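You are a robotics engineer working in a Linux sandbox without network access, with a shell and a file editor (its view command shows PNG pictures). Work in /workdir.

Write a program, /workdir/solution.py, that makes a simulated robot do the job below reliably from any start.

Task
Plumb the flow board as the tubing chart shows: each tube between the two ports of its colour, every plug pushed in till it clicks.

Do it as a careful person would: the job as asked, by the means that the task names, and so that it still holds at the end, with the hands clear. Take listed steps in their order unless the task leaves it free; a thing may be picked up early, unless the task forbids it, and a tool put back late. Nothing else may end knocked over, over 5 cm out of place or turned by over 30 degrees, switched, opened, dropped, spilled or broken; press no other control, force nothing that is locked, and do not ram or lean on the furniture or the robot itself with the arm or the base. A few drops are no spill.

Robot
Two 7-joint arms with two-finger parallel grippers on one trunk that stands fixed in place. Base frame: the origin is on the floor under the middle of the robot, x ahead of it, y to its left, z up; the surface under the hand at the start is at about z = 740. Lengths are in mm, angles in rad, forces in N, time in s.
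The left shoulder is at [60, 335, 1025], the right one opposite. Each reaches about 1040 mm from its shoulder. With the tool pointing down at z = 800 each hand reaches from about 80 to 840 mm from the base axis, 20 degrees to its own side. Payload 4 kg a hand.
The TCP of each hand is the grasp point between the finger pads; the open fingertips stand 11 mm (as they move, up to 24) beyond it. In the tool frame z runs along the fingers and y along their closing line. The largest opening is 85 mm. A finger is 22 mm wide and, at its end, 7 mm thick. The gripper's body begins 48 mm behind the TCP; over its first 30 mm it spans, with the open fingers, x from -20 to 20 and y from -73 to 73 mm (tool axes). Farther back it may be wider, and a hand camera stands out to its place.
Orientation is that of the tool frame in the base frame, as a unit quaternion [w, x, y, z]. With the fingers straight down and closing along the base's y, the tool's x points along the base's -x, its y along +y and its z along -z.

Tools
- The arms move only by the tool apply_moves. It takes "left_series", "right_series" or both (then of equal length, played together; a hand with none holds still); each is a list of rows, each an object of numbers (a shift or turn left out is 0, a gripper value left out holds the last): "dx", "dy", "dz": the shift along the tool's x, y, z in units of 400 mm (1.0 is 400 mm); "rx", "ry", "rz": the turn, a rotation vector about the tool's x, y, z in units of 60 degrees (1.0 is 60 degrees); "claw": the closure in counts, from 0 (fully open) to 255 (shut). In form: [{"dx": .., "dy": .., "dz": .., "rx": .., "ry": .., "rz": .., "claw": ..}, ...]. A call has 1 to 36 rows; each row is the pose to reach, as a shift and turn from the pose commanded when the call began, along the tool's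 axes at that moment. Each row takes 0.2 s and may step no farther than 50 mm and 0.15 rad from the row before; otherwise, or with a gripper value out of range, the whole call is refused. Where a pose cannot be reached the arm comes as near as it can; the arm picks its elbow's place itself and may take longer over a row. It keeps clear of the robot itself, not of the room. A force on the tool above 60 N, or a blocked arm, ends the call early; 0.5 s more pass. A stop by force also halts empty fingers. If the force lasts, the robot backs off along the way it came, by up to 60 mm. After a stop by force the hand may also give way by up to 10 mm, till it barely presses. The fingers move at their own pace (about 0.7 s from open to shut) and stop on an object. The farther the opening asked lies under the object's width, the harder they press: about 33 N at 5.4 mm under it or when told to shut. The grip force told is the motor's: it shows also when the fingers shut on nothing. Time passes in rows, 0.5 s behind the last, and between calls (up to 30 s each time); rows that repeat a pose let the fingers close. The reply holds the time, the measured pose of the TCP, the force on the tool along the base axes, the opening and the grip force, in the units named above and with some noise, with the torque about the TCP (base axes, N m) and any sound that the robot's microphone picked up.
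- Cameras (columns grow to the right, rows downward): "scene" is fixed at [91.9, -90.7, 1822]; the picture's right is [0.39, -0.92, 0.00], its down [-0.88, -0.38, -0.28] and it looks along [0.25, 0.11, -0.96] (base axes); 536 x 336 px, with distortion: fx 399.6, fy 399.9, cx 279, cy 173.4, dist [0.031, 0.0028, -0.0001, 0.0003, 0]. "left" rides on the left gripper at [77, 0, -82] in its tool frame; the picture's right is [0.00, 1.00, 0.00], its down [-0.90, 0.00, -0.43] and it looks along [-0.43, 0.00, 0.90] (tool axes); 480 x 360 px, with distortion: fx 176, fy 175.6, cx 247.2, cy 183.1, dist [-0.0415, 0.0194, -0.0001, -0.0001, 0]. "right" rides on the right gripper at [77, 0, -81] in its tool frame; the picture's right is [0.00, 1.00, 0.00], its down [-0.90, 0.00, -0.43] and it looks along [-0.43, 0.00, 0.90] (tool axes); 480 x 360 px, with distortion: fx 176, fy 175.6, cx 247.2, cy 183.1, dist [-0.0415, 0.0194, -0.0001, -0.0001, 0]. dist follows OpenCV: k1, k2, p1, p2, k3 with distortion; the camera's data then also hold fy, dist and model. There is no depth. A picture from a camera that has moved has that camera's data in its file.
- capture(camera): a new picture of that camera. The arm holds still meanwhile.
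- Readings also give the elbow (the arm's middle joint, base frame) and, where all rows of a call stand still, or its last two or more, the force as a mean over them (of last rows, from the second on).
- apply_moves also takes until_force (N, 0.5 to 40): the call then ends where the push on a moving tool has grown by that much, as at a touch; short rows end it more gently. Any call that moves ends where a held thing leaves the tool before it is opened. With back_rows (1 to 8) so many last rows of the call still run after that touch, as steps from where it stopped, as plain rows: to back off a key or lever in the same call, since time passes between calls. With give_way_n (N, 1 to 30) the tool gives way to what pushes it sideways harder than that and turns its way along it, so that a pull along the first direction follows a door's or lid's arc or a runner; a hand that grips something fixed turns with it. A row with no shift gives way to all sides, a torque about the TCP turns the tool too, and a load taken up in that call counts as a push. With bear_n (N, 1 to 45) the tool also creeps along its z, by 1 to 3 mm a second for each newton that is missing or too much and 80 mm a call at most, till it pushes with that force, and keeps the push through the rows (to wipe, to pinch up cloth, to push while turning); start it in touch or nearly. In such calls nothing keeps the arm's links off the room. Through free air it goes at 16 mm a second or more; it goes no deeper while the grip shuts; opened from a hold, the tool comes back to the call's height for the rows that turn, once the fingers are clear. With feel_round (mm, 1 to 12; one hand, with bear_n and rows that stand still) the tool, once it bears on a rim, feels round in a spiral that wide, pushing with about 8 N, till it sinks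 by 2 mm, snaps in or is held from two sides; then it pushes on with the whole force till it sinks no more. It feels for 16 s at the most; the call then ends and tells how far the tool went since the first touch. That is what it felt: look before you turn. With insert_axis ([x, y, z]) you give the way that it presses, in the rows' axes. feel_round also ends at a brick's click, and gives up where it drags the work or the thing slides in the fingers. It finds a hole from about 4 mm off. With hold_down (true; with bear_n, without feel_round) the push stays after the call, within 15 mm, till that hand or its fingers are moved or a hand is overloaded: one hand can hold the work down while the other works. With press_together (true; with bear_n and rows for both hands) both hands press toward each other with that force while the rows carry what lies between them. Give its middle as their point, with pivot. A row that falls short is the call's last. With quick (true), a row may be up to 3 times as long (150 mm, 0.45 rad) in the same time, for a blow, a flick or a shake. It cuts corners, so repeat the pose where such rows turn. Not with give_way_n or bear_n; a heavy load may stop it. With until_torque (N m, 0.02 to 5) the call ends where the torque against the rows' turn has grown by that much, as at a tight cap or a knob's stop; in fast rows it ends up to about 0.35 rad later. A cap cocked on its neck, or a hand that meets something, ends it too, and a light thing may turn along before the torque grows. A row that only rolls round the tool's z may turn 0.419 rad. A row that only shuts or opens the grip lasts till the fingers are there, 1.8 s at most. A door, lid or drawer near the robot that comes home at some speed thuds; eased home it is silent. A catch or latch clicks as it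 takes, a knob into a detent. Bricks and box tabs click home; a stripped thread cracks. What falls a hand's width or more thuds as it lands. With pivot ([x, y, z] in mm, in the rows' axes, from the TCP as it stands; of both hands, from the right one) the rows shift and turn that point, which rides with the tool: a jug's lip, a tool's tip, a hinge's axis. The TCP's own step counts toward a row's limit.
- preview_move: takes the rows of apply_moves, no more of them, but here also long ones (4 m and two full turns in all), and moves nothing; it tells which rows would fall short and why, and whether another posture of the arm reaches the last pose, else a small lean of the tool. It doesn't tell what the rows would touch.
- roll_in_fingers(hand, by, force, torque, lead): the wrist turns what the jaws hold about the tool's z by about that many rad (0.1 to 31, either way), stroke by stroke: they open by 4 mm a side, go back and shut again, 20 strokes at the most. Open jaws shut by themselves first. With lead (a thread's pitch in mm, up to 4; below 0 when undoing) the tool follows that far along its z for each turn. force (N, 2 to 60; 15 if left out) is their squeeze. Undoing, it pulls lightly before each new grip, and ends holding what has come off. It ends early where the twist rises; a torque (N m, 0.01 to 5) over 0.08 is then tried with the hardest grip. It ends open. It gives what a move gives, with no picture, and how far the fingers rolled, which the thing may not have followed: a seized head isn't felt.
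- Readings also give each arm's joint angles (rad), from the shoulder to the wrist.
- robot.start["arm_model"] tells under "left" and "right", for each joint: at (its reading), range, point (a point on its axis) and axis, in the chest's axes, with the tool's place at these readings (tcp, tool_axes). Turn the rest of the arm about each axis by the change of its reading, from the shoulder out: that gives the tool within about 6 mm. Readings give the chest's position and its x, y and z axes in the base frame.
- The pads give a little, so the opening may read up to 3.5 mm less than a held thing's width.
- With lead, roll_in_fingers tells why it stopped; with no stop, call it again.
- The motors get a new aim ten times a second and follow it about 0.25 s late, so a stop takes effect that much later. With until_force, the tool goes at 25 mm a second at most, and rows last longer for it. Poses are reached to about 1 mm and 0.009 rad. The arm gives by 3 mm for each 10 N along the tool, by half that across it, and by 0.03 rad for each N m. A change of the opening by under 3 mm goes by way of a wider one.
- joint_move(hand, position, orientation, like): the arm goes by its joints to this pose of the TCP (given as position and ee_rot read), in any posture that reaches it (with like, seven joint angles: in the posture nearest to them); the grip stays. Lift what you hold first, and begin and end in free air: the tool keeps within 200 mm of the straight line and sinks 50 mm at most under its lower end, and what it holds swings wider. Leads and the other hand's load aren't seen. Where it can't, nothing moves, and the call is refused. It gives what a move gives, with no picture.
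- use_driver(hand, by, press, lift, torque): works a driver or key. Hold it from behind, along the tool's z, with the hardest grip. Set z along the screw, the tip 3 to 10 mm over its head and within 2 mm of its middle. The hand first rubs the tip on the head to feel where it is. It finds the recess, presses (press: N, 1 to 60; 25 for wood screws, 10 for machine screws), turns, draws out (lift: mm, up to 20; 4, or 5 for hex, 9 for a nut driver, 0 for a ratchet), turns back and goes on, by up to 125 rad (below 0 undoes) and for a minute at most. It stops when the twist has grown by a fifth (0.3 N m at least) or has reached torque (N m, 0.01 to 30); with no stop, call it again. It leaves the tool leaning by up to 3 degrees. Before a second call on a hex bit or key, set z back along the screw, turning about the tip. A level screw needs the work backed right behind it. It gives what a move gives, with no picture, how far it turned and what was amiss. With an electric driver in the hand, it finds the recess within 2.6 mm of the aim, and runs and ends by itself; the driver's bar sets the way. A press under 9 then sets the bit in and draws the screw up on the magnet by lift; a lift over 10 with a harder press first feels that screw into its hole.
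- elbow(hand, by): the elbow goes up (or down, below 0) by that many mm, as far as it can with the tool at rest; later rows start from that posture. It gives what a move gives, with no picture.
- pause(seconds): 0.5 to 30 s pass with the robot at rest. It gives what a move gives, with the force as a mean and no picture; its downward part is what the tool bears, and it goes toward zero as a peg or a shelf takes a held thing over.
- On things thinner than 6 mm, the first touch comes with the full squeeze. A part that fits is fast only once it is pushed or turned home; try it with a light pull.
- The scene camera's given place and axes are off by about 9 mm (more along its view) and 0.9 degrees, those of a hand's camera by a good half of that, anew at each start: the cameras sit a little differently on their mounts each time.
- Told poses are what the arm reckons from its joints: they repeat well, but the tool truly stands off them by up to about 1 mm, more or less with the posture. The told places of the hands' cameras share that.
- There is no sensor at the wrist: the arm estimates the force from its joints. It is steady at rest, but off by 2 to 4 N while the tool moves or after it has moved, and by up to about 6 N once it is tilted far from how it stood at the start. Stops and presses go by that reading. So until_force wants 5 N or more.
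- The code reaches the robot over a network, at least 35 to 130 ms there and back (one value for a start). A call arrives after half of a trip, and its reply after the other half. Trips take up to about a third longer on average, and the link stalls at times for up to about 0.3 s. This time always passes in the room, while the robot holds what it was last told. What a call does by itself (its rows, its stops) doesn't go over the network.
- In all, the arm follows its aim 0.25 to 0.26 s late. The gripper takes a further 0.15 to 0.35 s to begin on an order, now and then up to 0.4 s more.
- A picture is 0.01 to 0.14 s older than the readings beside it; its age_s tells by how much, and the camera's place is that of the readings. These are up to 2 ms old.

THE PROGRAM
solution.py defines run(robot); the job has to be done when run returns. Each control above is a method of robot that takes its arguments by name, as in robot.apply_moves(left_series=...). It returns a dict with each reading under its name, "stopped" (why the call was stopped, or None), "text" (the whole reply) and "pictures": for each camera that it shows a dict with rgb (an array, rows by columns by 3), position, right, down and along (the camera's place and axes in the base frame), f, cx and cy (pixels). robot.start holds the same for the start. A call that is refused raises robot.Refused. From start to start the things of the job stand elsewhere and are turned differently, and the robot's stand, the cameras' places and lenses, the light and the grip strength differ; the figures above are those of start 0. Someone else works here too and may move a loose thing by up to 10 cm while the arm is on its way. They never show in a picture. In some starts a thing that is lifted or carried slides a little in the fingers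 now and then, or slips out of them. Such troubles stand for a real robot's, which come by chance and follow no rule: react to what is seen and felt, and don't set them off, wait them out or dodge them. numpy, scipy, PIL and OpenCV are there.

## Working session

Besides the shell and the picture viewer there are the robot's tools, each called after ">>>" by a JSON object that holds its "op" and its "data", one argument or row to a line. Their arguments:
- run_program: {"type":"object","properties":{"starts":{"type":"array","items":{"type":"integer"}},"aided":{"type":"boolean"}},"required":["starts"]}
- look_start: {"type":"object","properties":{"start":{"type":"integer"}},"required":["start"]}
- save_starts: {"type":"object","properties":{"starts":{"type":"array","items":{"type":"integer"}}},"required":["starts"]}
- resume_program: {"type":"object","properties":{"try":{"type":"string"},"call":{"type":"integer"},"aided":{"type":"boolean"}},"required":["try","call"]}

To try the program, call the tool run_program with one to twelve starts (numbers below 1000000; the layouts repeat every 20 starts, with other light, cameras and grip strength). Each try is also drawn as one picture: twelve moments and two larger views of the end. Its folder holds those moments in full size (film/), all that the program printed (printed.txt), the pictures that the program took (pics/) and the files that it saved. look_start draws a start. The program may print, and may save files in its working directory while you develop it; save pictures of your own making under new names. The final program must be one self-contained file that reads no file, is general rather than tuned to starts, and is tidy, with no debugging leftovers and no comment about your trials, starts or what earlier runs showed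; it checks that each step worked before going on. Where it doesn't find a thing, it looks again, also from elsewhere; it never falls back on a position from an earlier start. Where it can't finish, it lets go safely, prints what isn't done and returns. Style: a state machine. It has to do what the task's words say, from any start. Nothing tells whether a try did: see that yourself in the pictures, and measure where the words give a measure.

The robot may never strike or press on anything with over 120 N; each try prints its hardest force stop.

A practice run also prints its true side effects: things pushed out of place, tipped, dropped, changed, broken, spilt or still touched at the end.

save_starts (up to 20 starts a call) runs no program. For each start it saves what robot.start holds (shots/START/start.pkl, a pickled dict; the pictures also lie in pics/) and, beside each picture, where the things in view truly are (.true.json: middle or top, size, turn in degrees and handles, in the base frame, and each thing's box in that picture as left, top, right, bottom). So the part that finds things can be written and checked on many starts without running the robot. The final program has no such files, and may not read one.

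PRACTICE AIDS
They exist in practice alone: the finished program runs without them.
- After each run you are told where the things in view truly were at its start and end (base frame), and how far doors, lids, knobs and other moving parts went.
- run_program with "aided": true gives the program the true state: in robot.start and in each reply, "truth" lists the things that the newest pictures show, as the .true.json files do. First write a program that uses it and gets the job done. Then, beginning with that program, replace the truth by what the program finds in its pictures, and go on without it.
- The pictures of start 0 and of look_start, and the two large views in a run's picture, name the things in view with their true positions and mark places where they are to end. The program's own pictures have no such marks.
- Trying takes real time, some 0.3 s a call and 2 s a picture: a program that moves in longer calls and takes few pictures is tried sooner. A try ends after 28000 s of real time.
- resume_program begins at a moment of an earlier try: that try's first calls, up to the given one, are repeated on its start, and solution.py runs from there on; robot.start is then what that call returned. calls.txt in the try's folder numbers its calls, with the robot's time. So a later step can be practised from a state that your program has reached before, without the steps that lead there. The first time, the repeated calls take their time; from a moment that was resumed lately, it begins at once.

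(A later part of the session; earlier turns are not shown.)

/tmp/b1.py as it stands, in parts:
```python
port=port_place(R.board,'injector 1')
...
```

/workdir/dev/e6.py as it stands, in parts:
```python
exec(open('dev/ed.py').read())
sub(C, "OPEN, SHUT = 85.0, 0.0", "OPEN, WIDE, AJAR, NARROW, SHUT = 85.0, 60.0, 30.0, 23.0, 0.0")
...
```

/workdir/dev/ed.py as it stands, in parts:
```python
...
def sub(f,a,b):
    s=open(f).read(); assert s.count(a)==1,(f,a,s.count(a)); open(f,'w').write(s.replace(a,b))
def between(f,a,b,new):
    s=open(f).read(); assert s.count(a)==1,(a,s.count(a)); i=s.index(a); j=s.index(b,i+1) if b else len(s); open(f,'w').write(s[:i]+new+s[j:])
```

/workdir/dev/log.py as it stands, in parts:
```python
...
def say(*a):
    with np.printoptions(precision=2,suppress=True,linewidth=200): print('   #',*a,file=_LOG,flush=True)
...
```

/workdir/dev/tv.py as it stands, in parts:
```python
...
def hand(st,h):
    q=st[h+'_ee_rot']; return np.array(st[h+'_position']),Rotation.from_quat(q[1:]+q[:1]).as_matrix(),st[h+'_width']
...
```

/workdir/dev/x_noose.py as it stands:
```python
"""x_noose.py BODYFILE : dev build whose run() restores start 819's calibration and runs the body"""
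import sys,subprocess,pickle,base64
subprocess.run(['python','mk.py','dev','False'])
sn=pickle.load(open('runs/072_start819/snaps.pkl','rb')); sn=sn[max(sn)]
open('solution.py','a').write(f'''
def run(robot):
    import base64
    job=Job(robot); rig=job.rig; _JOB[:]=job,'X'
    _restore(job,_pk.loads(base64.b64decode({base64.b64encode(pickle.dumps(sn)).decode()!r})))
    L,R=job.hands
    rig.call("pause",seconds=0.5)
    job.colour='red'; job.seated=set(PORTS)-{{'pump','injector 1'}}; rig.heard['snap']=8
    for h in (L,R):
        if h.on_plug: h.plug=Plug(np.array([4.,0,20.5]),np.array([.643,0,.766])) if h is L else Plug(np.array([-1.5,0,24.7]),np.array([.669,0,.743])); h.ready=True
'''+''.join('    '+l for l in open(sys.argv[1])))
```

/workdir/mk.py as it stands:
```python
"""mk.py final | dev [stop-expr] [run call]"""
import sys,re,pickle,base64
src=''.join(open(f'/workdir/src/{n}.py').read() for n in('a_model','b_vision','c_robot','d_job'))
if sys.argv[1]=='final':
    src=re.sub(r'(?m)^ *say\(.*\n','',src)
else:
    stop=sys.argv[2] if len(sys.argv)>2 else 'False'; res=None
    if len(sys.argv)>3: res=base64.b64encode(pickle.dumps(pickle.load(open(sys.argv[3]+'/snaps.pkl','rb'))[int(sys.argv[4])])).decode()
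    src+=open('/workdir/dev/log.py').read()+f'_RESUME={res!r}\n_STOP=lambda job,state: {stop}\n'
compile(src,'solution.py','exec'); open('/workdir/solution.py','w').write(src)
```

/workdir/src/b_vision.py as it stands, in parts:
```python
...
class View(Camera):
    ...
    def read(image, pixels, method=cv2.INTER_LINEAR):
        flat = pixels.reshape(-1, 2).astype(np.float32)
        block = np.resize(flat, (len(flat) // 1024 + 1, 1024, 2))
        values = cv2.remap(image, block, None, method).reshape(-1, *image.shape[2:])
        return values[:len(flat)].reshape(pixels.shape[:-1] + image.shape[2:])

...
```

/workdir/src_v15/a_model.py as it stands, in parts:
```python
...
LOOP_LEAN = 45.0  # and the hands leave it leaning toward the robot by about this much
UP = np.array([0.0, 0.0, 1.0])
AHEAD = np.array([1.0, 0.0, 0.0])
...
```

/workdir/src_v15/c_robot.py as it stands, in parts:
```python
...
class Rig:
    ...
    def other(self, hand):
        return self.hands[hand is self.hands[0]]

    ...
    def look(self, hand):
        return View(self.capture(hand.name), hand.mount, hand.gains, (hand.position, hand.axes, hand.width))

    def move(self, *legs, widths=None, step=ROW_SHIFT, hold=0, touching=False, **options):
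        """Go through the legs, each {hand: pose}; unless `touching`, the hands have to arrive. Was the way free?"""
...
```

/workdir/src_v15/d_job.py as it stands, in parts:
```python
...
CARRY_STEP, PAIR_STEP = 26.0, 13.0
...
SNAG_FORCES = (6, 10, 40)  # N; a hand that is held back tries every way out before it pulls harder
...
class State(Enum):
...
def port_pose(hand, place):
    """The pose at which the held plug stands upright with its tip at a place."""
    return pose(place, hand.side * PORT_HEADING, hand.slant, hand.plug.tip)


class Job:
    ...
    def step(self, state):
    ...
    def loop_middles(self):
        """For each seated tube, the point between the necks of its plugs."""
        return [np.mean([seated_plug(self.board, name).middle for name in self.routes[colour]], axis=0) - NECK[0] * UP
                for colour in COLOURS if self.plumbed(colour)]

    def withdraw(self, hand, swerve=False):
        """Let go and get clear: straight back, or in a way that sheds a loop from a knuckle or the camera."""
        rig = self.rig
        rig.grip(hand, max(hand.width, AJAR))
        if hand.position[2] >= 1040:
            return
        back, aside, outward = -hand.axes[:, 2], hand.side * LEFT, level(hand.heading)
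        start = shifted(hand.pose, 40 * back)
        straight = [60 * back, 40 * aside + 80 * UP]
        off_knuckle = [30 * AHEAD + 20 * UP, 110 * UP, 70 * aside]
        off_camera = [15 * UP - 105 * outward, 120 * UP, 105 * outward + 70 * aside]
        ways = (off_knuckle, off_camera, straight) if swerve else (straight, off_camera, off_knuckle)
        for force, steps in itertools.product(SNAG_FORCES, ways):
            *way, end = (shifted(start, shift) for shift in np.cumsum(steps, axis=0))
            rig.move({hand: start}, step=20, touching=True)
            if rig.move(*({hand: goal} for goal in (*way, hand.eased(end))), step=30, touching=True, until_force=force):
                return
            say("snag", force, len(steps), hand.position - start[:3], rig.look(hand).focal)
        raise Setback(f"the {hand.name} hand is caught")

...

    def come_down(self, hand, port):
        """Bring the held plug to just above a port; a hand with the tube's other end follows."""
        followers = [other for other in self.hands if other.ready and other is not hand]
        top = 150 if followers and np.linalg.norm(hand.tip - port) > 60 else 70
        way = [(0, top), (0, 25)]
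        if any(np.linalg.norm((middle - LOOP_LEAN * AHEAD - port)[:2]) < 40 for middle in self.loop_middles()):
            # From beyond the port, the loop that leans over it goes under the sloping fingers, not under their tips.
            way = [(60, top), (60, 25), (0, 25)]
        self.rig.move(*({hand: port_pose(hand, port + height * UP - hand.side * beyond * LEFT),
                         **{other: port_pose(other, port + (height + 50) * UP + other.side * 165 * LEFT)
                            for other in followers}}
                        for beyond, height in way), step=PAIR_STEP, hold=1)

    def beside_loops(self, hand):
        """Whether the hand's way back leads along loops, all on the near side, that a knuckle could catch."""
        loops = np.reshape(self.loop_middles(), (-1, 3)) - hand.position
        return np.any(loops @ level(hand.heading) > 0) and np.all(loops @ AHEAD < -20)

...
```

View /workdir/v/a.png

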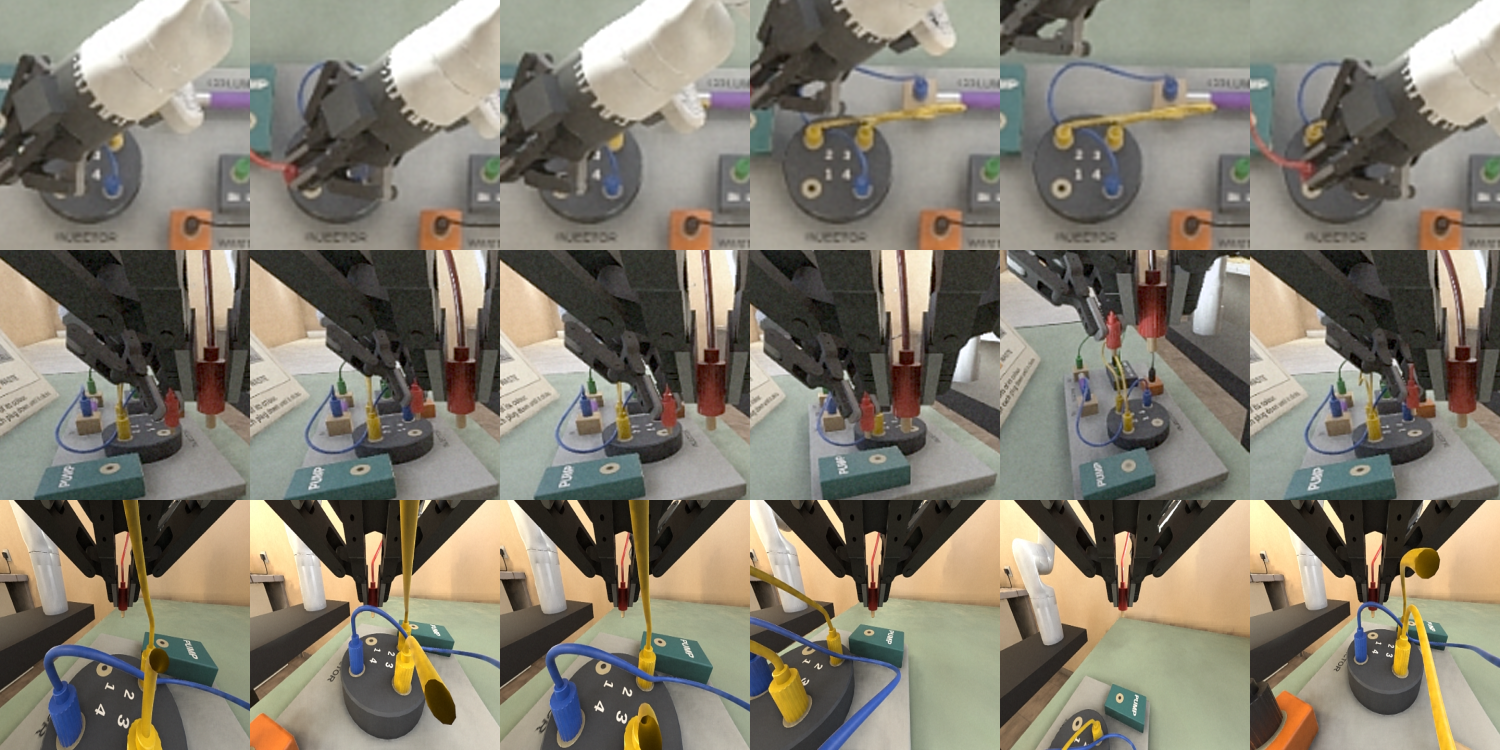

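```bash
cd /workdir && cat > /tmp/e.py <<'E'
exec(open('dev/ed.py').read())
between(D,'    def come_down(self, hand, port):','    def beside_loops(self, hand):','''    def carry(self, hand, port, *way, **options):
        """Move the held plug through places ahead of, beyond and above a port; a hand with the other end follows."""
        followers = [other for other in self.hands if other.ready and other is not hand]
        legs = ({hand: port_pose(hand, port + (ahead, -hand.side * beyond, above)),
                 **{other: port_pose(other, port + (ahead, other.side * 165, above + 50)) for other in followers}}
                for ahead, beyond, above in way)
        return self.rig.move(*legs, step=PAIR_STEP, hold=1, **options)

    def come_down(self, hand, port):
        """Bring the held plug to just above a port."""
        top = 150 if self.rig.other(hand).ready and np.linalg.norm(hand.tip - port) > 60 else 70
        if any(np.linalg.norm((middle - LOOP_LEAN * AHEAD - port)[:2]) < 40 for middle in self.loop_middles()):
            # From beyond the port, the loop that leans over it goes under the sloping fingers, not under their tips.
            self.carry(hand, port, (0, 60, top), (0, 60, 25))
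            if self.carry(hand, port, (0, 0, 25), touching=True, until_force=8):
                return
            # The hand is held back: the loop has slipped over one end of the camera.
            for ahead in (70, -70):
                say("noosed", ahead, self.rig.look(hand).focal)
                self.carry(hand, port, (0, 60, 33), touching=True)
                if self.carry(hand, port, (ahead, 60, 33), (ahead, 60, top), touching=True, until_force=8):
                    break
        self.carry(hand, port, (0, 0, top), (0, 0, 25))

''')
sub(D,'''        ways = (off_knuckle, off_camera, straight) if swerve else (straight, off_camera, off_knuckle)
        for force, steps in itertools.product(SNAG_FORCES, ways):''','''        off_its_end = [70 * AHEAD - 80 * outward, 130 * UP, 80 * outward - 70 * AHEAD + 70 * aside]
        first, last = (off_knuckle, straight) if swerve else (straight, off_knuckle)
        for force, steps in itertools.product(SNAG_FORCES, (first, off_camera, off_its_end, last)):''')
E
python /tmp/e.py; cat dev/ed.py; grep -n "def carry" -A32 src/d_job.py | head -50
cat > /tmp/b.py <<'E'
state=State.PLUG_IN
while state is not State.DONE:
    state=job.step(state)
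E
python dev/x_noose.py /tmp/b.py
```

```text
A,B,C,D=('/workdir/src/%s.py'%n for n in('a_model','b_vision','c_robot','d_job'))
def sub(f,a,b):
    s=open(f).read(); assert s.count(a)==1,(f,a,s.count(a)); open(f,'w').write(s.replace(a,b))
def between(f,a,b,new):
    s=open(f).read(); assert s.count(a)==1,(a,s.count(a)); i=s.index(a); j=s.index(b,i+1) if b else len(s); open(f,'w').write(s[:i]+new+s[j:])
474:    def carry(self, hand, port, *way, **options):
475-        """Move the held plug through places ahead of, beyond and above a port; a hand with the other end follows."""
476-        followers = [other for other in self.hands if other.ready and other is not hand]
477-        legs = ({hand: port_pose(hand, port + (ahead, -hand.side * beyond, above)),
478-                 **{other: port_pose(other, port + (ahead, other.side * 165, above + 50)) for other in followers}}
479-                for ahead, beyond, above in way)
480-        return self.rig.move(*legs, step=PAIR_STEP, hold=1, **options)
481-
482-    def come_down(self, hand, port):
483-        """Bring the held plug to just above a port."""
484-        top = 150 if self.rig.other(hand).ready and np.linalg.norm(hand.tip - port) > 60 else 70
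485-        if any(np.linalg.norm((middle - LOOP_LEAN * AHEAD - port)[:2]) < 40 for middle in self.loop_middles()):
486-            # From beyond the port, the loop that leans over it goes under the sloping fingers, not under their tips.
487-            self.carry(hand, port, (0, 60, top), (0, 60, 25))
488-            if self.carry(hand, port, (0, 0, 25), touching=True, until_force=8):
489-                return
490-            # The hand is held back: the loop has slipped over one end of the camera.
491-            for ahead in (70, -70):
492-                say("noosed", ahead, self.rig.look(hand).focal)
493-                self.carry(hand, port, (0, 60, 33), touching=True)
494-                if self.carry(hand, port, (ahead, 60, 33), (ahead, 60, top), touching=True, until_force=8):
495-                    break
496-        self.carry(hand, port, (0, 0, top), (0, 0, 25))
497-
498-    def beside_loops(self, hand):
499-        """Whether the hand's way back leads along loops, all on the near side, that a knuckle could catch."""
500-        loops = np.reshape(self.loop_middles(), (-1, 3)) - hand.position
501-        return np.any(loops @ level(hand.heading) > 0) and np.all(loops @ AHEAD < -20)
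502-
503-    def plugs_in_view(self, hand, view):
504-        """The ports in which a view shows the plug that was seated there."""
505-        return {name for colour, names in self.routes.items() for name in self.seated.intersection(names)
506-                if shows_plug(view, colour, seated_plug(hand.board, name))}
```

>>> {"op": "resume_program", "data": {
  "try": "071_start819",
  "call": 291
}}

```text
start 819: the program ran to its end; ended at 606 s after 43 calls; force stops 0; side effects: none; picture: runs/081_start819/film.png
truly, at the start (base frame, mm): red tube middle [458.0, -204.0, 743.0]; red tube plug middle [365.0, -174.0, 747.0], turned 90.0 degrees; red tube plug middle [367.0, -240.0, 747.0], turned 90.0 degrees; yellow tube middle [604.0, -213.0, 743.0]; yellow tube plug middle [585.0, -56.0, 747.0], turned 4.0 degrees; yellow tube plug middle [623.0, -370.0, 747.0], turned -177.0 degrees; blue tube middle [543.0, -341.0, 743.0]; blue tube plug middle [456.0, -296.0, 747.0], turned 80.0 degrees; blue tube plug middle [448.0, -361.0, 747.0], turned 80.0 degrees; green tube middle [562.0, 393.0, 743.0]; green tube plug middle [496.0, 465.0, 747.0], turned 60.0 degrees; green tube plug middle [465.0, 407.0, 747.0], turned 60.0 degrees; black tube middle [450.0, 306.0, 743.0]; black tube plug middle [360.0, 344.0, 747.0], turned 85.0 degrees; black tube plug middle [357.0, 278.0, 747.0], turned 85.0 degrees; flow board middle [458.0, 51.0, 762.0], turned -89.0 degrees
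truly, at the end (base frame, mm): red tube middle [454.0, 179.0, 880.0]; red tube plug middle [486.0, 191.0, 795.0], turned 95.0 degrees; red tube plug middle [424.0, 127.0, 795.0], turned -69.0 degrees; yellow tube middle [470.0, 52.0, 831.0]; yellow tube plug middle [470.0, 128.0, 796.0], turned 73.0 degrees; yellow tube plug middle [470.0, 81.0, 796.0], turned -69.0 degrees; blue tube middle [496.0, 96.0, 809.0]; blue tube plug middle [424.0, 81.0, 795.0], turned 92.0 degrees; blue tube plug middle [518.0, 31.0, 795.0], turned -71.0 degrees; green tube middle [450.0, -105.0, 853.0]; green tube plug middle [519.0, -94.0, 795.0], turned -49.0 degrees; green tube plug middle [444.0, -35.0, 796.0], turned 71.0 degrees; black tube middle [391.0, -71.0, 862.0]; black tube plug middle [390.0, 10.0, 796.0], turned 71.0 degrees; black tube plug middle [444.0, -80.0, 795.0], turned -94.0 degrees; tubing chart middle [748.0, -77.0, 873.0], turned -101.0 degrees
All tubes are plumbed as the chart shows.
```

```bash
cd /workdir && grep -v capture runs/081_start819/log.txt | sed -E 's/q\[[^]]*\]//g' | cut -c1-230 | head -70
```

```text
1 t528.5 r3 pause {'seconds': 0.5} 
== PLUG_IN red after call 1
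2 t533.4 r15 moves | L [424.3, 179.7, 1010.3] h76 r1 l42 F[-3, -1, 0] w13.5 g32  | R [430.9, 74.3, 1075.5] h-77 r0 l32 F[2, 0, 0] w13.5 g33   
3 t538.4 r29 moves | L [429.0, 300.9, 900.8] h70 r-0 l40 F[-2, 0, 1] w13.5 g32  | R [429.2, 170.2, 850.2] h-70 r0 l42 F[3, 0, 0] w13.5 g33   
4 t539.3 r31 moves | L [427.9, 300.7, 898.9] h70 r-0 l40 F[-3, 0, 1] w13.5 g33  | R [430.7, 169.5, 848.1] h-70 r-0 l42 F[1, 0, 1] w13.5 g32   
5 t542.3 r43 moves | L [427.7, 301.2, 897.9] h70 r0 l40 F[-2, 0, 0] w13.5 g32  | R [427.3, 122.6, 845.4] h-69 r-0 l43 F[1, 3, 0] w13.5 g33  {'until_force': 8} ["stopped in row 6 (right hand): the force on the tool changed by as mu
   # noosed 70 176.0
7 t544.0 r51 moves | L [427.6, 301.1, 907.0] h70 r0 l40 F[-2, 0, -1] w13.5 g33  | R [430.9, 168.6, 856.4] h-70 r-0 l42 F[2, -1, 1] w13.5 g33   
8 t552.2 r76 moves | L [498.1, 301.4, 1023.4] h70 r0 l40 F[-2, -1, -2] w13.5 g33  | R [501.0, 169.3, 972.1] h-70 r-0 l42 F[2, 0, 0] w13.5 g33  {'until_force': 8} 
9 t557.2 r89 moves | L [428.0, 300.9, 898.4] h70 r0 l40 F[-2, 0, 1] w13.5 g33  | R [430.4, 110.6, 847.7] h-70 r0 l42 F[1, 0, 1] w13.5 g33   
10 t557.9 r92 moves | L [427.9, 300.9, 898.6] h70 r-0 l40 F[-2, -1, 1] w13.5 g32  | R [430.4, 109.8, 847.7] h-70 r-0 l42 F[2, 0, 2] w13.5 g32   
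   # rings {'injector 1': array([0.14, 0.17, 0.  ])}
12 t559.9 r99 moves | R [430.1, 110.3, 825.6] h-70 r-0 l42 F[2, 0, 1] w13.5 g33  {'until_force': 12} 
13 t560.8 r103 moves | R [430.3, 110.4, 826.0] h-70 r0 l42 F[2, 0, 1] w13.5 g33  {'until_force': 12} 
   # above [-0.22  0.5   3.49]
14 t561.9 r107 moves | R [430.4, 110.1, 822.5] h-70 r0 l42 F[1, -1, 3] w13.5 g33   
   # press [-0.08  0.16 -0.03] 0.0
15 t562.8 r110 moves | R [430.6, 110.2, 820.9] h-70 r0 l42 F[0, -2, 5] w13.5 g33   
   # press [ 0.06  0.29 -1.6 ] 1.8999999999999773
16 t563.8 r114 moves | R [430.4, 110.0, 819.0] h-70 r0 l42 F[-1, -3, 7] w13.5 g32   
   # press [-0.15  0.12 -3.49] 3.5
17 t564.8 r118 moves | R [430.5, 109.9, 817.6] h-70 r0 l43 F[-2, -4, 13] w13.5 g34   
   # press [-0.13  0.16 -4.81] 5.600000000000023
18 t565.8 r123 moves | R [430.3, 109.9, 813.5] h-70 r0 l42 F[-3, -3, 13] w13.5 g33   ['heard: snap']
   # press [-0.27  0.1  -8.95] 5.0
   # pushed [-0.27  0.1  -8.95] 1
19 t566.5 r126 moves | R [430.2, 110.0, 813.6] h-70 r0 l42 F[-1, -1, 6] w13.5 g33   
20 t568.1 r132 moves | R [430.2, 109.9, 813.9] h-70 r0 l42 F[1, 0, 2] w29.7 g0   
21 t569.2 r137 moves | R [439.9, 84.5, 841.3] h-70 r0 l42 F[2, 0, 0] w29.7 g0   
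22 t575.8 r147 moves | R [453.3, 7.6, 969.0] h-70 r0 l42 F[2, -1, -1] w29.7 g0  {'until_force': 6} 
== PLUG_IN red after call 22
23 t580.2 r155 moves | L [489.9, 200.0, 849.2] h70 r-0 l40 F[-1, -1, 0] w13.5 g33   
   # rings {'pump': array([-0.32,  0.62,  0.  ])}
25 t582.0 r160 moves | L [489.9, 200.0, 826.8] h70 r0 l40 F[-2, 0, 1] w13.5 g33  {'until_force': 12} 
26 t583.0 r161 moves | L [490.2, 200.1, 827.2] h70 r0 l40 F[-2, -1, 1] w13.5 g33  {'until_force': 12} 
   # above [0.44 0.13 3.17]
27 t583.9 r163 moves | L [489.8, 199.7, 823.7] h70 r0 l40 F[-2, 0, 0] w13.5 g33   
   # press [-0.02 -0.33 -0.31] 0.0
28 t584.9 r165 moves | L [489.9, 200.4, 821.2] h70 r0 l40 F[-3, 0, 4] w13.5 g33   
   # press [ 0.13  0.31 -2.8 ] 1.0
29 t585.8 r166 moves | L [489.9, 200.5, 819.3] h70 r0 l40 F[-3, 1, 7] w13.5 g33   
   # press [ 0.02  0.43 -4.7 ] 2.599999999999909
30 t586.8 r168 moves | L [489.9, 200.7, 818.1] h70 r0 l40 F[-4, 1, 10] w13.5 g33   
   # press [ 0.07  0.57 -5.89] 4.899999999999977
31 t587.7 r170 moves | L [490.2, 200.3, 814.0] h69 r0 l40 F[-4, 1, 11] w13.5 g33   ['heard: snap']
   # press [ 0.38  0.17 -9.99] 4.2999999999999545
   # pushed [ 0.38  0.17 -9.99] 1
32 t588.5 r172 moves | L [490.1, 200.2, 814.0] h70 r0 l40 F[-2, 0, 4] w13.5 g32   
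33 t589.8 r174 moves | L [489.8, 200.2, 812.8] h70 r0 l40 F[-1, -1, 0] w29.7 g0   
34 t591.0 r175 moves | L [498.4, 224.5, 843.3] h70 r-0 l40 F[-2, 0, 0] w29.7 g0   
35 t597.5 r179 moves | L [512.0, 300.6, 969.9] h70 r0 l40 F[-1, -1, -1] w29.7 g0  {'until_force': 6} 
== CHOOSE_TUBE red after call 35
== CHECK red after call 35
36 t600.5 r181 moves | L [458.7, 340.2, 1069.8] h-0 r-0 l0 F[1, -2, -1] w29.7 g0  | R [457.5, -239.4, 1070.7] h-0 r-0 l0 F[0, 0, 1] w29.7 g0   
37 t602.2 r182 moves | L [458.8, 340.6, 1070.0] h-0 r0 l0 F[1, -1, 0] w84.9 g0  | R [459.1, -240.0, 1069.8] h0 r0 l-0 F[1, 0, 0] w85.2 g0   
   # follow [458.83  48.55 740.  ] -88.76409846977748 0.5633997276350325 0.9909228030097627 2.24544591635572
== FINISH red after call 39
40 t603.6 r185 moves | L [458.8, 340.5, 1069.9] h-0 r0 l0 F[1, -1, 0] w84.9 g0   
41 t604.5 r185 moves | L [459.0, 339.3, 1070.2] h-0 r0 l0 F[1, -1, 0] w84.9 g0   
42 t605.3 r186 moves | R [459.1, -240.0, 1069.9] h0 r0 l-0 F[1, 0, 1] w85.2 g0   
43 t606.3 r187 moves | R [458.6, -240.0, 1070.1] h0 r0 l0 F[0, 0, 1] w85.2 g0   
!! All tubes are plumbed as the chart shows.
```

```bash
cd /workdir && python mk.py final && cp solution.py final_v16.py && rm -rf src_v16 && cp -r src src_v16 && awk 'length>120' solution.py; python mk.py dev "False"
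```

```text
(no output)
```

>>> {"op": "run_program", "data": {
  "starts": [820,839,842,843,844,845,846,847,848,849,850,851]
}}

```text
start 820: the program ran to its end; ended at 1061 s after 640 calls; force stops 0; side effects: none; picture: runs/082_start820/film.png
truly, at the start (base frame, mm): red tube middle [447.0, -254.0, 743.0]; red tube plug middle [359.0, -200.0, 747.0], turned 69.0 degrees; red tube plug middle [364.0, -244.0, 747.0], turned 137.0 degrees; yellow tube middle [515.0, -214.0, 743.0]; yellow tube plug middle [484.0, -60.0, 747.0], turned 8.0 degrees; yellow tube plug middle [546.0, -369.0, 747.0], turned -172.0 degrees; blue tube middle [442.0, -314.0, 743.0]; blue tube plug middle [345.0, -321.0, 747.0], turned 111.0 degrees; blue tube plug middle [369.0, -378.0, 747.0], turned 109.0 degrees; green tube middle [369.0, 415.0, 743.0]; green tube plug middle [282.0, 458.0, 747.0], turned 82.0 degrees; green tube plug middle [274.0, 392.0, 747.0], turned 82.0 degrees; black tube middle [392.0, 268.0, 743.0]; black tube plug middle [318.0, 332.0, 747.0], turned 67.0 degrees; black tube plug middle [294.0, 271.0, 747.0], turned 67.0 degrees; tubing chart middle [682.0, 28.0, 873.0], turned -102.0 degrees
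truly, at the end (base frame, mm): red tube middle [289.0, 189.0, 839.0]; red tube plug middle [298.0, 118.0, 795.0], turned -70.0 degrees; red tube plug middle [361.0, 180.0, 795.0], turned 37.0 degrees; yellow tube middle [324.0, 83.0, 819.0]; yellow tube plug middle [344.0, 117.0, 795.0], turned 73.0 degrees; yellow tube plug middle [344.0, 71.0, 796.0], turned -71.0 degrees; blue tube middle [471.0, -256.0, 743.0]; blue tube plug middle [394.0, -278.0, 747.0], turned 134.0 degrees; blue tube plug middle [392.0, -327.0, 747.0], turned 110.0 degrees; green tube middle [319.0, -114.0, 853.0]; green tube plug middle [390.0, -105.0, 795.0], turned -54.0 degrees; green tube plug middle [315.0, -44.0, 795.0], turned 69.0 degrees; black tube middle [261.0, -79.0, 862.0]; black tube plug middle [262.0, 1.0, 795.0], turned 71.0 degrees; black tube plug middle [315.0, -89.0, 796.0], turned -94.0 degrees; flow board middle [330.0, 41.0, 762.0], turned -90.0 degrees
pick_up (blue): no plug of this tube can be got at
pick_up (blue): no plug of this tube can be got at
pick_up (blue): no plug of this tube can be got at
pick_up (blue): no plug of this tube can be got at
pick_up (blue): no plug of this tube can be got at
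pick_up (blue): no plug of this tube can be got at
pick_up (blue): no plug of this tube can be got at
pick_up (blue): no plug of this tube can be got at
pick_up (blue): no plug of this tube can be got at
pick_up (blue): no plug of this tube can be got at
pick_up (blue): no plug of this tube can be got at
pick_up (blue): no plug of this tube can be got at
Not plumbed: blue.

start 839: the program ran to its end; ended at 667 s after 373 calls; force stops 0; side effects: none; picture: runs/082_start839/film.png
truly, at the start (base frame, mm): red tube middle [458.0, -204.0, 743.0]; red tube plug middle [365.0, -174.0, 747.0], turned 90.0 degrees; red tube plug middle [367.0, -240.0, 747.0], turned 90.0 degrees; yellow tube middle [604.0, -213.0, 743.0]; yellow tube plug middle [585.0, -56.0, 747.0], turned 4.0 degrees; yellow tube plug middle [623.0, -370.0, 747.0], turned -177.0 degrees; blue tube middle [543.0, -341.0, 743.0]; blue tube plug middle [456.0, -296.0, 747.0], turned 80.0 degrees; blue tube plug middle [448.0, -361.0, 747.0], turned 80.0 degrees; green tube middle [562.0, 393.0, 743.0]; green tube plug middle [496.0, 465.0, 747.0], turned 60.0 degrees; green tube plug middle [465.0, 407.0, 747.0], turned 60.0 degrees; black tube middle [450.0, 306.0, 743.0]; black tube plug middle [360.0, 344.0, 747.0], turned 85.0 degrees; black tube plug middle [357.0, 278.0, 747.0], turned 85.0 degrees; flow board middle [458.0, 51.0, 762.0], turned -89.0 degrees
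truly, at the end (base frame, mm): red tube middle [470.0, 158.0, 879.0]; red tube plug middle [486.0, 191.0, 795.0], turned 81.0 degrees; red tube plug middle [423.0, 128.0, 795.0], turned -70.0 degrees; yellow tube middle [468.0, 53.0, 834.0]; yellow tube plug middle [470.0, 128.0, 796.0], turned 77.0 degrees; yellow tube plug middle [470.0, 81.0, 796.0], turned -73.0 degrees; blue tube middle [493.0, 89.0, 804.0]; blue tube plug middle [424.0, 81.0, 795.0], turned 92.0 degrees; blue tube plug middle [518.0, 31.0, 795.0], turned -111.0 degrees; green tube middle [449.0, -105.0, 853.0]; green tube plug middle [519.0, -94.0, 795.0], turned -49.0 degrees; green tube plug middle [444.0, -35.0, 796.0], turned 70.0 degrees; black tube middle [390.0, -71.0, 861.0]; black tube plug middle [390.0, 10.0, 796.0], turned 72.0 degrees; black tube plug middle [444.0, -80.0, 795.0], turned -97.0 degrees; tubing chart middle [748.0, -77.0, 873.0], turned -101.0 degrees
plug_in (blue): the plug slipped from the right hand
All tubes are plumbed as the chart shows.

start 842: the program ran to its end; ended at 655 s after 355 calls; force stops 0; side effects: none; picture: runs/082_start842/film.png
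truly, at the start (base frame, mm): red tube middle [559.0, -309.0, 744.0]; red tube plug middle [463.0, -290.0, 747.0], turned 98.0 degrees; red tube plug middle [473.0, -355.0, 747.0], turned 103.0 degrees; yellow tube middle [576.0, -371.0, 743.0]; yellow tube plug middle [573.0, -213.0, 747.0], turned 89.0 degrees; yellow tube plug middle [579.0, -529.0, 747.0], turned 178.0 degrees; blue tube middle [479.0, -414.0, 743.0]; blue tube plug middle [392.0, -371.0, 747.0], turned 81.0 degrees; blue tube plug middle [384.0, -436.0, 747.0], turned 81.0 degrees; green tube middle [555.0, 361.0, 743.0]; green tube plug middle [458.0, 367.0, 747.0], turned 104.0 degrees; green tube plug middle [476.0, 304.0, 747.0], turned 104.0 degrees; black tube middle [524.0, 244.0, 743.0]; black tube plug middle [427.0, 255.0, 747.0], turned 101.0 degrees; black tube plug middle [442.0, 191.0, 747.0], turned 101.0 degrees; flow board middle [439.0, -67.0, 762.0], turned -94.0 degrees
truly, at the end (base frame, mm): red tube middle [464.0, 58.0, 809.0]; red tube plug middle [411.0, 12.0, 795.0], turned -153.0 degrees; red tube plug middle [478.0, 71.0, 796.0], turned -136.0 degrees; yellow tube middle [425.0, -30.0, 833.0]; yellow tube plug middle [457.0, 9.0, 796.0], turned 74.0 degrees; yellow tube plug middle [454.0, -37.0, 796.0], turned -69.0 degrees; blue tube middle [481.0, -22.0, 810.0]; blue tube plug middle [408.0, -34.0, 795.0], turned 92.0 degrees; blue tube plug middle [498.0, -90.0, 796.0], turned -74.0 degrees; green tube middle [449.0, -211.0, 874.0]; green tube plug middle [419.0, -150.0, 795.0], turned 70.0 degrees; green tube plug middle [490.0, -215.0, 795.0], turned -86.0 degrees; black tube middle [385.0, -170.0, 877.0]; black tube plug middle [369.0, -102.0, 795.0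], turned 71.0 degrees; black tube plug middle [416.0, -195.0, 795.0], turned -91.0 degrees; tubing chart middle [726.0, -170.0, 873.0], turned -93.0 degrees
plug_in (red): the plug slipped from the right hand
All tubes are plumbed as the chart shows.

start 843: the program ran to its end; ended at 602 s after 327 calls; force stops 0; side effects: none; picture: runs/082_start843/film.png
truly, at the start (base frame, mm): red tube middle [410.0, -332.0, 743.0]; red tube plug middle [312.0, -330.0, 747.0], turned 107.0 degrees; red tube plug middle [333.0, -392.0, 747.0], turned 106.0 degrees; yellow tube middle [472.0, -330.0, 743.0]; yellow tube plug middle [486.0, -173.0, 747.0], turned -8.0 degrees; yellow tube plug middle [456.0, -488.0, 747.0], turned -4.0 degrees; blue tube middle [452.0, -465.0, 746.0]; blue tube plug middle [400.0, -421.0, 747.0], turned 89.0 degrees; blue tube plug middle [401.0, -487.0, 747.0], turned 88.0 degrees; green tube middle [447.0, 288.0, 743.0]; green tube plug middle [364.0, 340.0, 747.0], turned 76.0 degrees; green tube plug middle [350.0, 275.0, 747.0], turned 76.0 degrees; black tube middle [443.0, 189.0, 743.0]; black tube plug middle [346.0, 198.0, 747.0], turned 102.0 degrees; black tube plug middle [362.0, 134.0, 747.0], turned 103.0 degrees; tubing chart middle [640.0, -125.0, 873.0], turned -80.0 degrees
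truly, at the end (base frame, mm): red tube middle [344.0, 18.0, 880.0]; red tube plug middle [376.0, 30.0, 795.0], turned 90.0 degrees; red tube plug middle [308.0, -28.0, 795.0], turned -69.0 degrees; yellow tube middle [325.0, -50.0, 823.0]; yellow tube plug middle [354.0, -32.0, 795.0], turned 58.0 degrees; yellow tube plug middle [350.0, -78.0, 795.0], turned -47.0 degrees; blue tube middle [377.0, -82.0, 812.0]; blue tube plug middle [304.0, -75.0, 795.0], turned 27.0 degrees; blue tube plug middle [393.0, -132.0, 795.0], turned -71.0 degrees; green tube middle [341.0, -253.0, 874.0]; green tube plug middle [313.0, -191.0, 795.0], turned 71.0 degrees; green tube plug middle [383.0, -257.0, 795.0], turned -89.0 degrees; black tube middle [279.0, -211.0, 878.0]; black tube plug middle [263.0, -142.0, 796.0], turned 70.0 degrees; black tube plug middle [309.0, -236.0, 795.0], turned -94.0 degrees; flow board middle [335.0, -108.0, 762.0], turned -95.0 degrees
All tubes are plumbed as the chart shows.

start 844: the program ran to its end; ended at 656 s after 346 calls; force stops 0; side effects: none; picture: runs/082_start844/film.png
truly, at the start (base frame, mm): red tube middle [494.0, -227.0, 744.0]; red tube plug middle [396.0, -233.0, 747.0], turned 110.0 degrees; red tube plug middle [423.0, -293.0, 747.0], turned -172.0 degrees; yellow tube middle [542.0, -231.0, 743.0]; yellow tube plug middle [554.0, -74.0, 747.0], turned -4.0 degrees; yellow tube plug middle [525.0, -388.0, 747.0], turned 168.0 degrees; blue tube middle [393.0, -307.0, 743.0]; blue tube plug middle [296.0, -318.0, 747.0], turned 114.0 degrees; blue tube plug middle [325.0, -378.0, 747.0], turned 114.0 degrees; green tube middle [447.0, 356.0, 743.0]; green tube plug middle [365.0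, 408.0, 747.0], turned 76.0 degrees; green tube plug middle [350.0, 344.0, 747.0], turned 76.0 degrees; black tube middle [477.0, 209.0, 743.0]; black tube plug middle [399.0, 269.0, 747.0], turned 70.0 degrees; black tube plug middle [379.0, 206.0, 747.0], turned 75.0 degrees; flow board middle [388.0, -8.0, 762.0], turned -84.0 degrees
truly, at the end (base frame, mm): red tube middle [395.0, 93.0, 875.0]; red tube plug middle [403.0, 134.0, 795.0], turned 83.0 degrees; red tube plug middle [346.0, 66.0, 797.0], turned -73.0 degrees; yellow tube middle [367.0, 58.0, 818.0]; yellow tube plug middle [393.0, 70.0, 795.0], turned 70.0 degrees; yellow tube plug middle [398.0, 24.0, 795.0], turned -69.0 degrees; blue tube middle [424.0, 40.0, 807.0]; blue tube plug middle [351.0, 19.0, 795.0], turned 93.0 degrees; blue tube plug middle [450.0, -22.0, 795.0], turned -72.0 degrees; green tube middle [418.0, -151.0, 874.0]; green tube plug middle [381.0, -94.0, 795.0], turned 71.0 degrees; green tube plug middle [462.0, -146.0, 795.0], turned -90.0 degrees; black tube middle [389.0, -76.0, 805.0]; black tube plug middle [324.0, -55.0, 795.0], turned 59.0 degrees; black tube plug middle [386.0, -139.0, 795.0], turned -98.0 degrees; flow board middle [388.0, -8.0, 762.0], turned -84.0 degrees
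All tubes are plumbed as the chart shows.

start 845: the program ran to its end; ended at 693 s after 387 calls; force stops 0; side effects: none; picture: runs/082_start845/film.png
truly, at the start (base frame, mm): red tube middle [510.0, -291.0, 743.0]; red tube plug middle [439.0, -224.0, 747.0], turned 64.0 degrees; red tube plug middle [413.0, -284.0, 747.0], turned 65.0 degrees; yellow tube middle [635.0, -298.0, 744.0]; yellow tube plug middle [648.0, -140.0, 747.0], turned -8.0 degrees; yellow tube plug middle [624.0, -455.0, 747.0], turned -107.0 degrees; blue tube middle [634.0, -349.0, 743.0]; blue tube plug middle [538.0, -320.0, 747.0], turned 92.0 degrees; blue tube plug middle [546.0, -391.0, 747.0], turned 93.0 degrees; green tube middle [563.0, 444.0, 743.0]; green tube plug middle [466.0, 430.0, 747.0], turned 116.0 degrees; green tube plug middle [497.0, 372.0, 747.0], turned 116.0 degrees; black tube middle [615.0, 306.0, 743.0]; black tube plug middle [517.0, 297.0, 747.0], turned 113.0 degrees; black tube plug middle [545.0, 237.0, 747.0], turned 113.0 degrees; flow board middle [486.0, 8.0, 762.0], turned -87.0 degrees
truly, at the end (base frame, mm): red tube middle [520.0, 92.0, 837.0]; red tube plug middle [509.0, 150.0, 795.0], turned 76.0 degrees; red tube plug middle [449.0, 84.0, 795.0], turned -71.0 degrees; yellow tube middle [461.0, 59.0, 819.0]; yellow tube plug middle [495.0, 85.0, 795.0], turned 72.0 degrees; yellow tube plug middle [497.0, 40.0, 795.0], turned -69.0 degrees; blue tube middle [518.0, 45.0, 802.0]; blue tube plug middle [451.0, 37.0, 795.0], turned 89.0 degrees; blue tube plug middle [547.0, -9.0, 796.0], turned -9.0 degrees; green tube middle [479.0, -148.0, 820.0]; green tube plug middle [552.0, -134.0, 795.0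], turned -51.0 degrees; green tube plug middle [474.0, -77.0, 795.0], turned 70.0 degrees; black tube middle [477.0, -62.0, 801.0]; black tube plug middle [420.0, -35.0, 795.0], turned 13.0 degrees; black tube plug middle [477.0, -122.0, 795.0], turned -88.0 degrees; flow board middle [486.0, 8.0, 762.0], turned -87.0 degrees
plug_in (red): the plug didn't click in the port 'injector 1'
All tubes are plumbed as the chart shows.

start 846: the program ran to its end; ended at 646 s after 352 calls; force stops 0; side effects: none; picture: runs/082_start846/film.png
truly, at the start (base frame, mm): red tube middle [406.0, -252.0, 743.0]; red tube plug middle [313.0, -221.0, 747.0], turned 89.0 degrees; red tube plug middle [314.0, -287.0, 747.0], turned 88.0 degrees; yellow tube middle [580.0, -179.0, 743.0]; yellow tube plug middle [548.0, -24.0, 747.0], turned 8.0 degrees; yellow tube plug middle [611.0, -333.0, 747.0], turned -172.0 degrees; blue tube middle [466.0, -331.0, 743.0]; blue tube plug middle [407.0, -253.0, 747.0], turned 144.0 degrees; blue tube plug middle [371.0, -309.0, 747.0], turned 54.0 degrees; green tube middle [385.0, 357.0, 743.0]; green tube plug middle [289.0, 375.0, 747.0], turned 97.0 degrees; green tube plug middle [299.0, 310.0, 747.0], turned 97.0 degrees; black tube middle [502.0, 276.0, 743.0]; black tube plug middle [404.0, 273.0, 747.0], turned 110.0 degrees; black tube plug middle [428.0, 212.0, 747.0], turned 110.0 degrees; tubing chart middle [710.0, 78.0, 873.0], turned -101.0 degrees
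truly, at the end (base frame, mm): red tube middle [376.0, 123.0, 879.0]; red tube plug middle [410.0, 131.0, 795.0], turned 94.0 degrees; red tube plug middle [343.0, 72.0, 796.0], turned -72.0 degrees; yellow tube middle [362.0, 43.0, 820.0]; yellow tube plug middle [389.0, 69.0, 795.0], turned 74.0 degrees; yellow tube plug middle [386.0, 23.0, 795.0], turned -70.0 degrees; blue tube middle [412.0, 34.0, 807.0]; blue tube plug middle [340.0, 25.0, 795.0], turned 90.0 degrees; blue tube plug middle [430.0, -31.0, 795.0], turned -71.0 degrees; green tube middle [357.0, -161.0, 860.0]; green tube plug middle [422.0, -156.0, 795.0], turned -47.0 degrees; green tube plug middle [351.0, -91.0, 795.0], turned 72.0 degrees; black tube middle [302.0, -121.0, 868.0]; black tube plug middle [301.0, -43.0, 795.0], turned 71.0 degrees; black tube plug middle [349.0, -136.0, 795.0], turned -89.0 degrees; tubing chart middle [710.0, 78.0, 873.0], turned -101.0 degrees
pick_up (green): the plug slipped from the left hand
All tubes are plumbed as the chart shows.

start 847: the program ran to its end; ended at 595 s after 339 calls; force stops 0; side effects: none; picture: runs/082_start847/film.png
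truly, at the start (base frame, mm): red tube middle [559.0, -226.0, 744.0]; red tube plug middle [463.0, -247.0, 747.0], turned 121.0 degrees; red tube plug middle [498.0, -303.0, 747.0], turned 125.0 degrees; yellow tube middle [591.0, -293.0, 743.0]; yellow tube plug middle [575.0, -136.0, 747.0], turned 93.0 degrees; yellow tube plug middle [607.0, -450.0, 747.0], turned -177.0 degrees; blue tube middle [489.0, -343.0, 742.0]; blue tube plug middle [391.0, -315.0, 747.0], turned 98.0 degrees; blue tube plug middle [404.0, -380.0, 747.0], turned 99.0 degrees; green tube middle [534.0, 354.0, 743.0]; green tube plug middle [446.0, 397.0, 747.0], turned 81.0 degrees; green tube plug middle [439.0, 332.0, 747.0], turned 82.0 degrees; black tube middle [438.0, 223.0, 743.0]; black tube plug middle [362.0, 285.0, 747.0], turned 69.0 degrees; black tube plug middle [341.0, 222.0, 747.0], turned 69.0 degrees; flow board middle [429.0, 0.0, 762.0], turned -95.0 degrees
truly, at the end (base frame, mm): red tube middle [400.0, 142.0, 822.0]; red tube plug middle [472.0, 136.0, 795.0], turned -125.0 degrees; red tube plug middle [403.0, 79.0, 796.0], turned 109.0 degrees; yellow tube middle [426.0, 41.0, 825.0]; yellow tube plug middle [449.0, 75.0, 795.0], turned 76.0 degrees; yellow tube plug middle [445.0, 29.0, 795.0], turned -70.0 degrees; blue tube middle [465.0, 35.0, 805.0]; blue tube plug middle [399.0, 33.0, 795.0], turned 68.0 degrees; blue tube plug middle [487.0, -26.0, 795.0], turned -69.0 degrees; green tube middle [409.0, -153.0, 859.0]; green tube plug middle [476.0, -150.0, 795.0], turned -48.0 degrees; green tube plug middle [407.0, -83.0, 796.0], turned 70.0 degrees; black tube middle [356.0, -113.0, 867.0]; black tube plug middle [358.0, -34.0, 796.0], turned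 71.0 degrees; black tube plug middle [402.0, -129.0, 795.0], turned -94.0 degrees; flow board middle [429.0, 0.0, 762.0], turned -95.0 degrees
All tubes are plumbed as the chart shows.

start 848: the program ran to its end; ended at 626 s after 347 calls; force stops 0; side effects: none; picture: runs/082_start848/film.png
truly, at the start (base frame, mm): red tube middle [422.0, -266.0, 743.0]; red tube plug middle [336.0, -219.0, 747.0], turned 79.0 degrees; red tube plug middle [327.0, -284.0, 747.0], turned 78.0 degrees; yellow tube middle [490.0, -226.0, 744.0]; yellow tube plug middle [459.0, -71.0, 747.0], turned 9.0 degrees; yellow tube plug middle [522.0, -381.0, 747.0], turned -86.0 degrees; blue tube middle [502.0, -326.0, 743.0]; blue tube plug middle [413.0, -340.0, 747.0], turned 119.0 degrees; blue tube plug middle [423.0, -388.0, 747.0], turned 109.0 degrees; green tube middle [384.0, 368.0, 743.0]; green tube plug middle [314.0, 437.0, 747.0], turned 63.0 degrees; green tube plug middle [287.0, 377.0, 747.0], turned 63.0 degrees; black tube middle [343.0, 268.0, 743.0]; black tube plug middle [248.0, 291.0, 747.0], turned 94.0 degrees; black tube plug middle [255.0, 226.0, 747.0], turned 94.0 degrees; tubing chart middle [651.0, -28.0, 873.0], turned -80.0 degrees
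truly, at the end (base frame, mm): red tube middle [343.0, 122.0, 881.0]; red tube plug middle [364.0, 146.0, 795.0], turned 85.0 degrees; red tube plug middle [301.0, 85.0, 795.0], turned -69.0 degrees; yellow tube middle [318.0, 65.0, 820.0]; yellow tube plug middle [346.0, 83.0, 795.0], turned 69.0 degrees; yellow tube plug middle [346.0, 37.0, 795.0], turned -65.0 degrees; blue tube middle [315.0, -1.0, 799.0]; blue tube plug middle [392.0, -14.0, 795.0], turned -149.0 degrees; blue tube plug middle [300.0, 38.0, 795.0], turned 67.0 degrees; green tube middle [342.0, -143.0, 871.0]; green tube plug middle [316.0, -78.0, 795.0], turned 73.0 degrees; green tube plug middle [390.0, -140.0, 795.0], turned -102.0 degrees; black tube middle [279.0, -101.0, 876.0]; black tube plug middle [263.0, -32.0, 795.0], turned 72.0 degrees; black tube plug middle [315.0, -123.0, 795.0], turned -98.0 degrees; tubing chart middle [651.0, -28.0, 873.0], turned -80.0 degrees
All tubes are plumbed as the chart shows.

start 849: the program ran to its end; ended at 607 s after 332 calls; force stops 0; side effects: none; picture: runs/082_start849/film.png
truly, at the start (base frame, mm): red tube middle [476.0, -229.0, 743.0]; red tube plug middle [380.0, -243.0, 747.0], turned 117.0 degrees; red tube plug middle [411.0, -304.0, 747.0], turned -152.0 degrees; yellow tube middle [569.0, -289.0, 743.0]; yellow tube plug middle [525.0, -139.0, 747.0], turned 27.0 degrees; yellow tube plug middle [576.0, -445.0, 747.0], turned -5.0 degrees; blue tube middle [418.0, -319.0, 743.0]; blue tube plug middle [323.0, -344.0, 747.0], turned 122.0 degrees; blue tube plug middle [360.0, -399.0, 747.0], turned 122.0 degrees; green tube middle [493.0, 259.0, 744.0]; green tube plug middle [411.0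, 311.0, 747.0], turned 76.0 degrees; green tube plug middle [396.0, 246.0, 747.0], turned 84.0 degrees; black tube middle [417.0, 246.0, 743.0]; black tube plug middle [333.0, 295.0, 747.0], turned 78.0 degrees; black tube plug middle [321.0, 230.0, 747.0], turned 78.0 degrees; tubing chart middle [711.0, -59.0, 873.0], turned -80.0 degrees
truly, at the end (base frame, mm): red tube middle [378.0, 131.0, 881.0]; red tube plug middle [410.0, 142.0, 795.0], turned 90.0 degrees; red tube plug middle [343.0, 83.0, 796.0], turned -70.0 degrees; yellow tube middle [366.0, 51.0, 831.0]; yellow tube plug middle [389.0, 80.0, 796.0], turned 43.0 degrees; yellow tube plug middle [386.0, 34.0, 796.0], turned -47.0 degrees; blue tube middle [413.0, 47.0, 807.0]; blue tube plug middle [340.0, 37.0, 795.0], turned 91.0 degrees; blue tube plug middle [430.0, -20.0, 795.0], turned -71.0 degrees; green tube middle [377.0, -145.0, 872.0]; green tube plug middle [351.0, -80.0, 796.0], turned 70.0 degrees; green tube plug middle [422.0, -144.0, 795.0], turned -95.0 degrees; black tube middle [320.0, -98.0, 878.0]; black tube plug middle [301.0, -32.0, 795.0], turned 72.0 degrees; black tube plug middle [348.0, -125.0, 795.0], turned -91.0 degrees; flow board middle [371.0, 4.0, 762.0], turned -94.0 degrees
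All tubes are plumbed as the chart shows.

start 850: the program ran to its end; ended at 615 s after 352 calls; force stops 0; side effects: none; picture: runs/082_start850/film.png
truly, at the start (base frame, mm): red tube middle [480.0, -329.0, 743.0]; red tube plug middle [415.0, -256.0, 747.0], turned 59.0 degrees; red tube plug middle [383.0, -314.0, 747.0], turned 59.0 degrees; yellow tube middle [592.0, -266.0, 743.0]; yellow tube plug middle [580.0, -108.0, 747.0], turned 1.0 degrees; yellow tube plug middle [604.0, -423.0, 747.0], turned -179.0 degrees; blue tube middle [579.0, -497.0, 743.0]; blue tube plug middle [517.0, -421.0, 747.0], turned 57.0 degrees; blue tube plug middle [483.0, -478.0, 747.0], turned 57.0 degrees; green tube middle [502.0, 318.0, 743.0]; green tube plug middle [429.0, 383.0, 747.0], turned 66.0 degrees; green tube plug middle [404.0, 322.0, 747.0], turned 66.0 degrees; black tube middle [437.0, 220.0, 743.0]; black tube plug middle [350.0, 264.0, 747.0], turned 81.0 degrees; black tube plug middle [341.0, 199.0, 747.0], turned 81.0 degrees; flow board middle [443.0, -43.0, 762.0], turned -93.0 degrees
truly, at the end (base frame, mm): red tube middle [469.0, 55.0, 874.0]; red tube plug middle [481.0, 95.0, 795.0], turned 80.0 degrees; red tube plug middle [415.0, 37.0, 796.0], turned -70.0 degrees; yellow tube middle [433.0, 6.0, 821.0]; yellow tube plug middle [461.0, 33.0, 795.0], turned 81.0 degrees; yellow tube plug middle [458.0, -13.0, 795.0], turned -68.0 degrees; blue tube middle [480.0, -11.0, 801.0]; blue tube plug middle [412.0, -10.0, 795.0], turned 87.0 degrees; blue tube plug middle [502.0, -66.0, 795.0], turned -13.0 degrees; green tube middle [426.0, -197.0, 858.0]; green tube plug middle [494.0, -191.0, 795.0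], turned -49.0 degrees; green tube plug middle [423.0, -127.0, 796.0], turned 71.0 degrees; black tube middle [372.0, -157.0, 866.0]; black tube plug middle [372.0, -79.0, 795.0], turned 71.0 degrees; black tube plug middle [420.0, -172.0, 795.0], turned -94.0 degrees; flow board middle [443.0, -43.0, 762.0], turned -93.0 degrees
All tubes are plumbed as the chart shows.

start 851: the program ran to its end; ended at 605 s after 329 calls; force stops 0; side effects: none; picture: runs/082_start851/film.png
truly, at the start (base frame, mm): red tube middle [403.0, -228.0, 743.0]; red tube plug middle [307.0, -206.0, 747.0], turned 95.0 degrees; red tube plug middle [315.0, -272.0, 747.0], turned 95.0 degrees; yellow tube middle [512.0, -303.0, 743.0]; yellow tube plug middle [511.0, -145.0, 747.0], turned -3.0 degrees; yellow tube plug middle [506.0, -460.0, 747.0], turned -8.0 degrees; blue tube middle [432.0, -382.0, 743.0]; blue tube plug middle [336.0, -359.0, 747.0], turned 95.0 degrees; blue tube plug middle [345.0, -425.0, 747.0], turned 93.0 degrees; green tube middle [456.0, 338.0, 743.0]; green tube plug middle [373.0, 389.0, 747.0], turned 76.0 degrees; green tube plug middle [360.0, 324.0, 747.0], turned 76.0 degrees; black tube middle [379.0, 225.0, 743.0]; black tube plug middle [291.0, 266.0, 747.0], turned 83.0 degrees; black tube plug middle [285.0, 201.0, 747.0], turned 83.0 degrees; flow board middle [365.0, -4.0, 762.0], turned -88.0 degrees
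truly, at the end (base frame, mm): red tube middle [357.0, 126.0, 879.0]; red tube plug middle [391.0, 137.0, 795.0], turned 99.0 degrees; red tube plug middle [330.0, 72.0, 795.0], turned -70.0 degrees; yellow tube middle [353.0, 47.0, 822.0]; yellow tube plug middle [376.0, 73.0, 795.0], turned 51.0 degrees; yellow tube plug middle [378.0, 27.0, 795.0], turned -45.0 degrees; blue tube middle [404.0, 42.0, 806.0]; blue tube plug middle [331.0, 26.0, 795.0], turned 93.0 degrees; blue tube plug middle [426.0, -23.0, 795.0], turned -69.0 degrees; green tube middle [383.0, -142.0, 880.0]; green tube plug middle [353.0, -90.0, 795.0], turned 71.0 degrees; green tube plug middle [429.0, -148.0, 795.0], turned -95.0 degrees; black tube middle [314.0, -118.0, 874.0]; black tube plug middle [298.0, -46.0, 795.0], turned 72.0 degrees; black tube plug middle [354.0, -135.0, 795.0], turned -95.0 degrees; flow board middle [365.0, -4.0, 762.0], turned -88.0 degrees
All tubes are plumbed as the chart shows.
```

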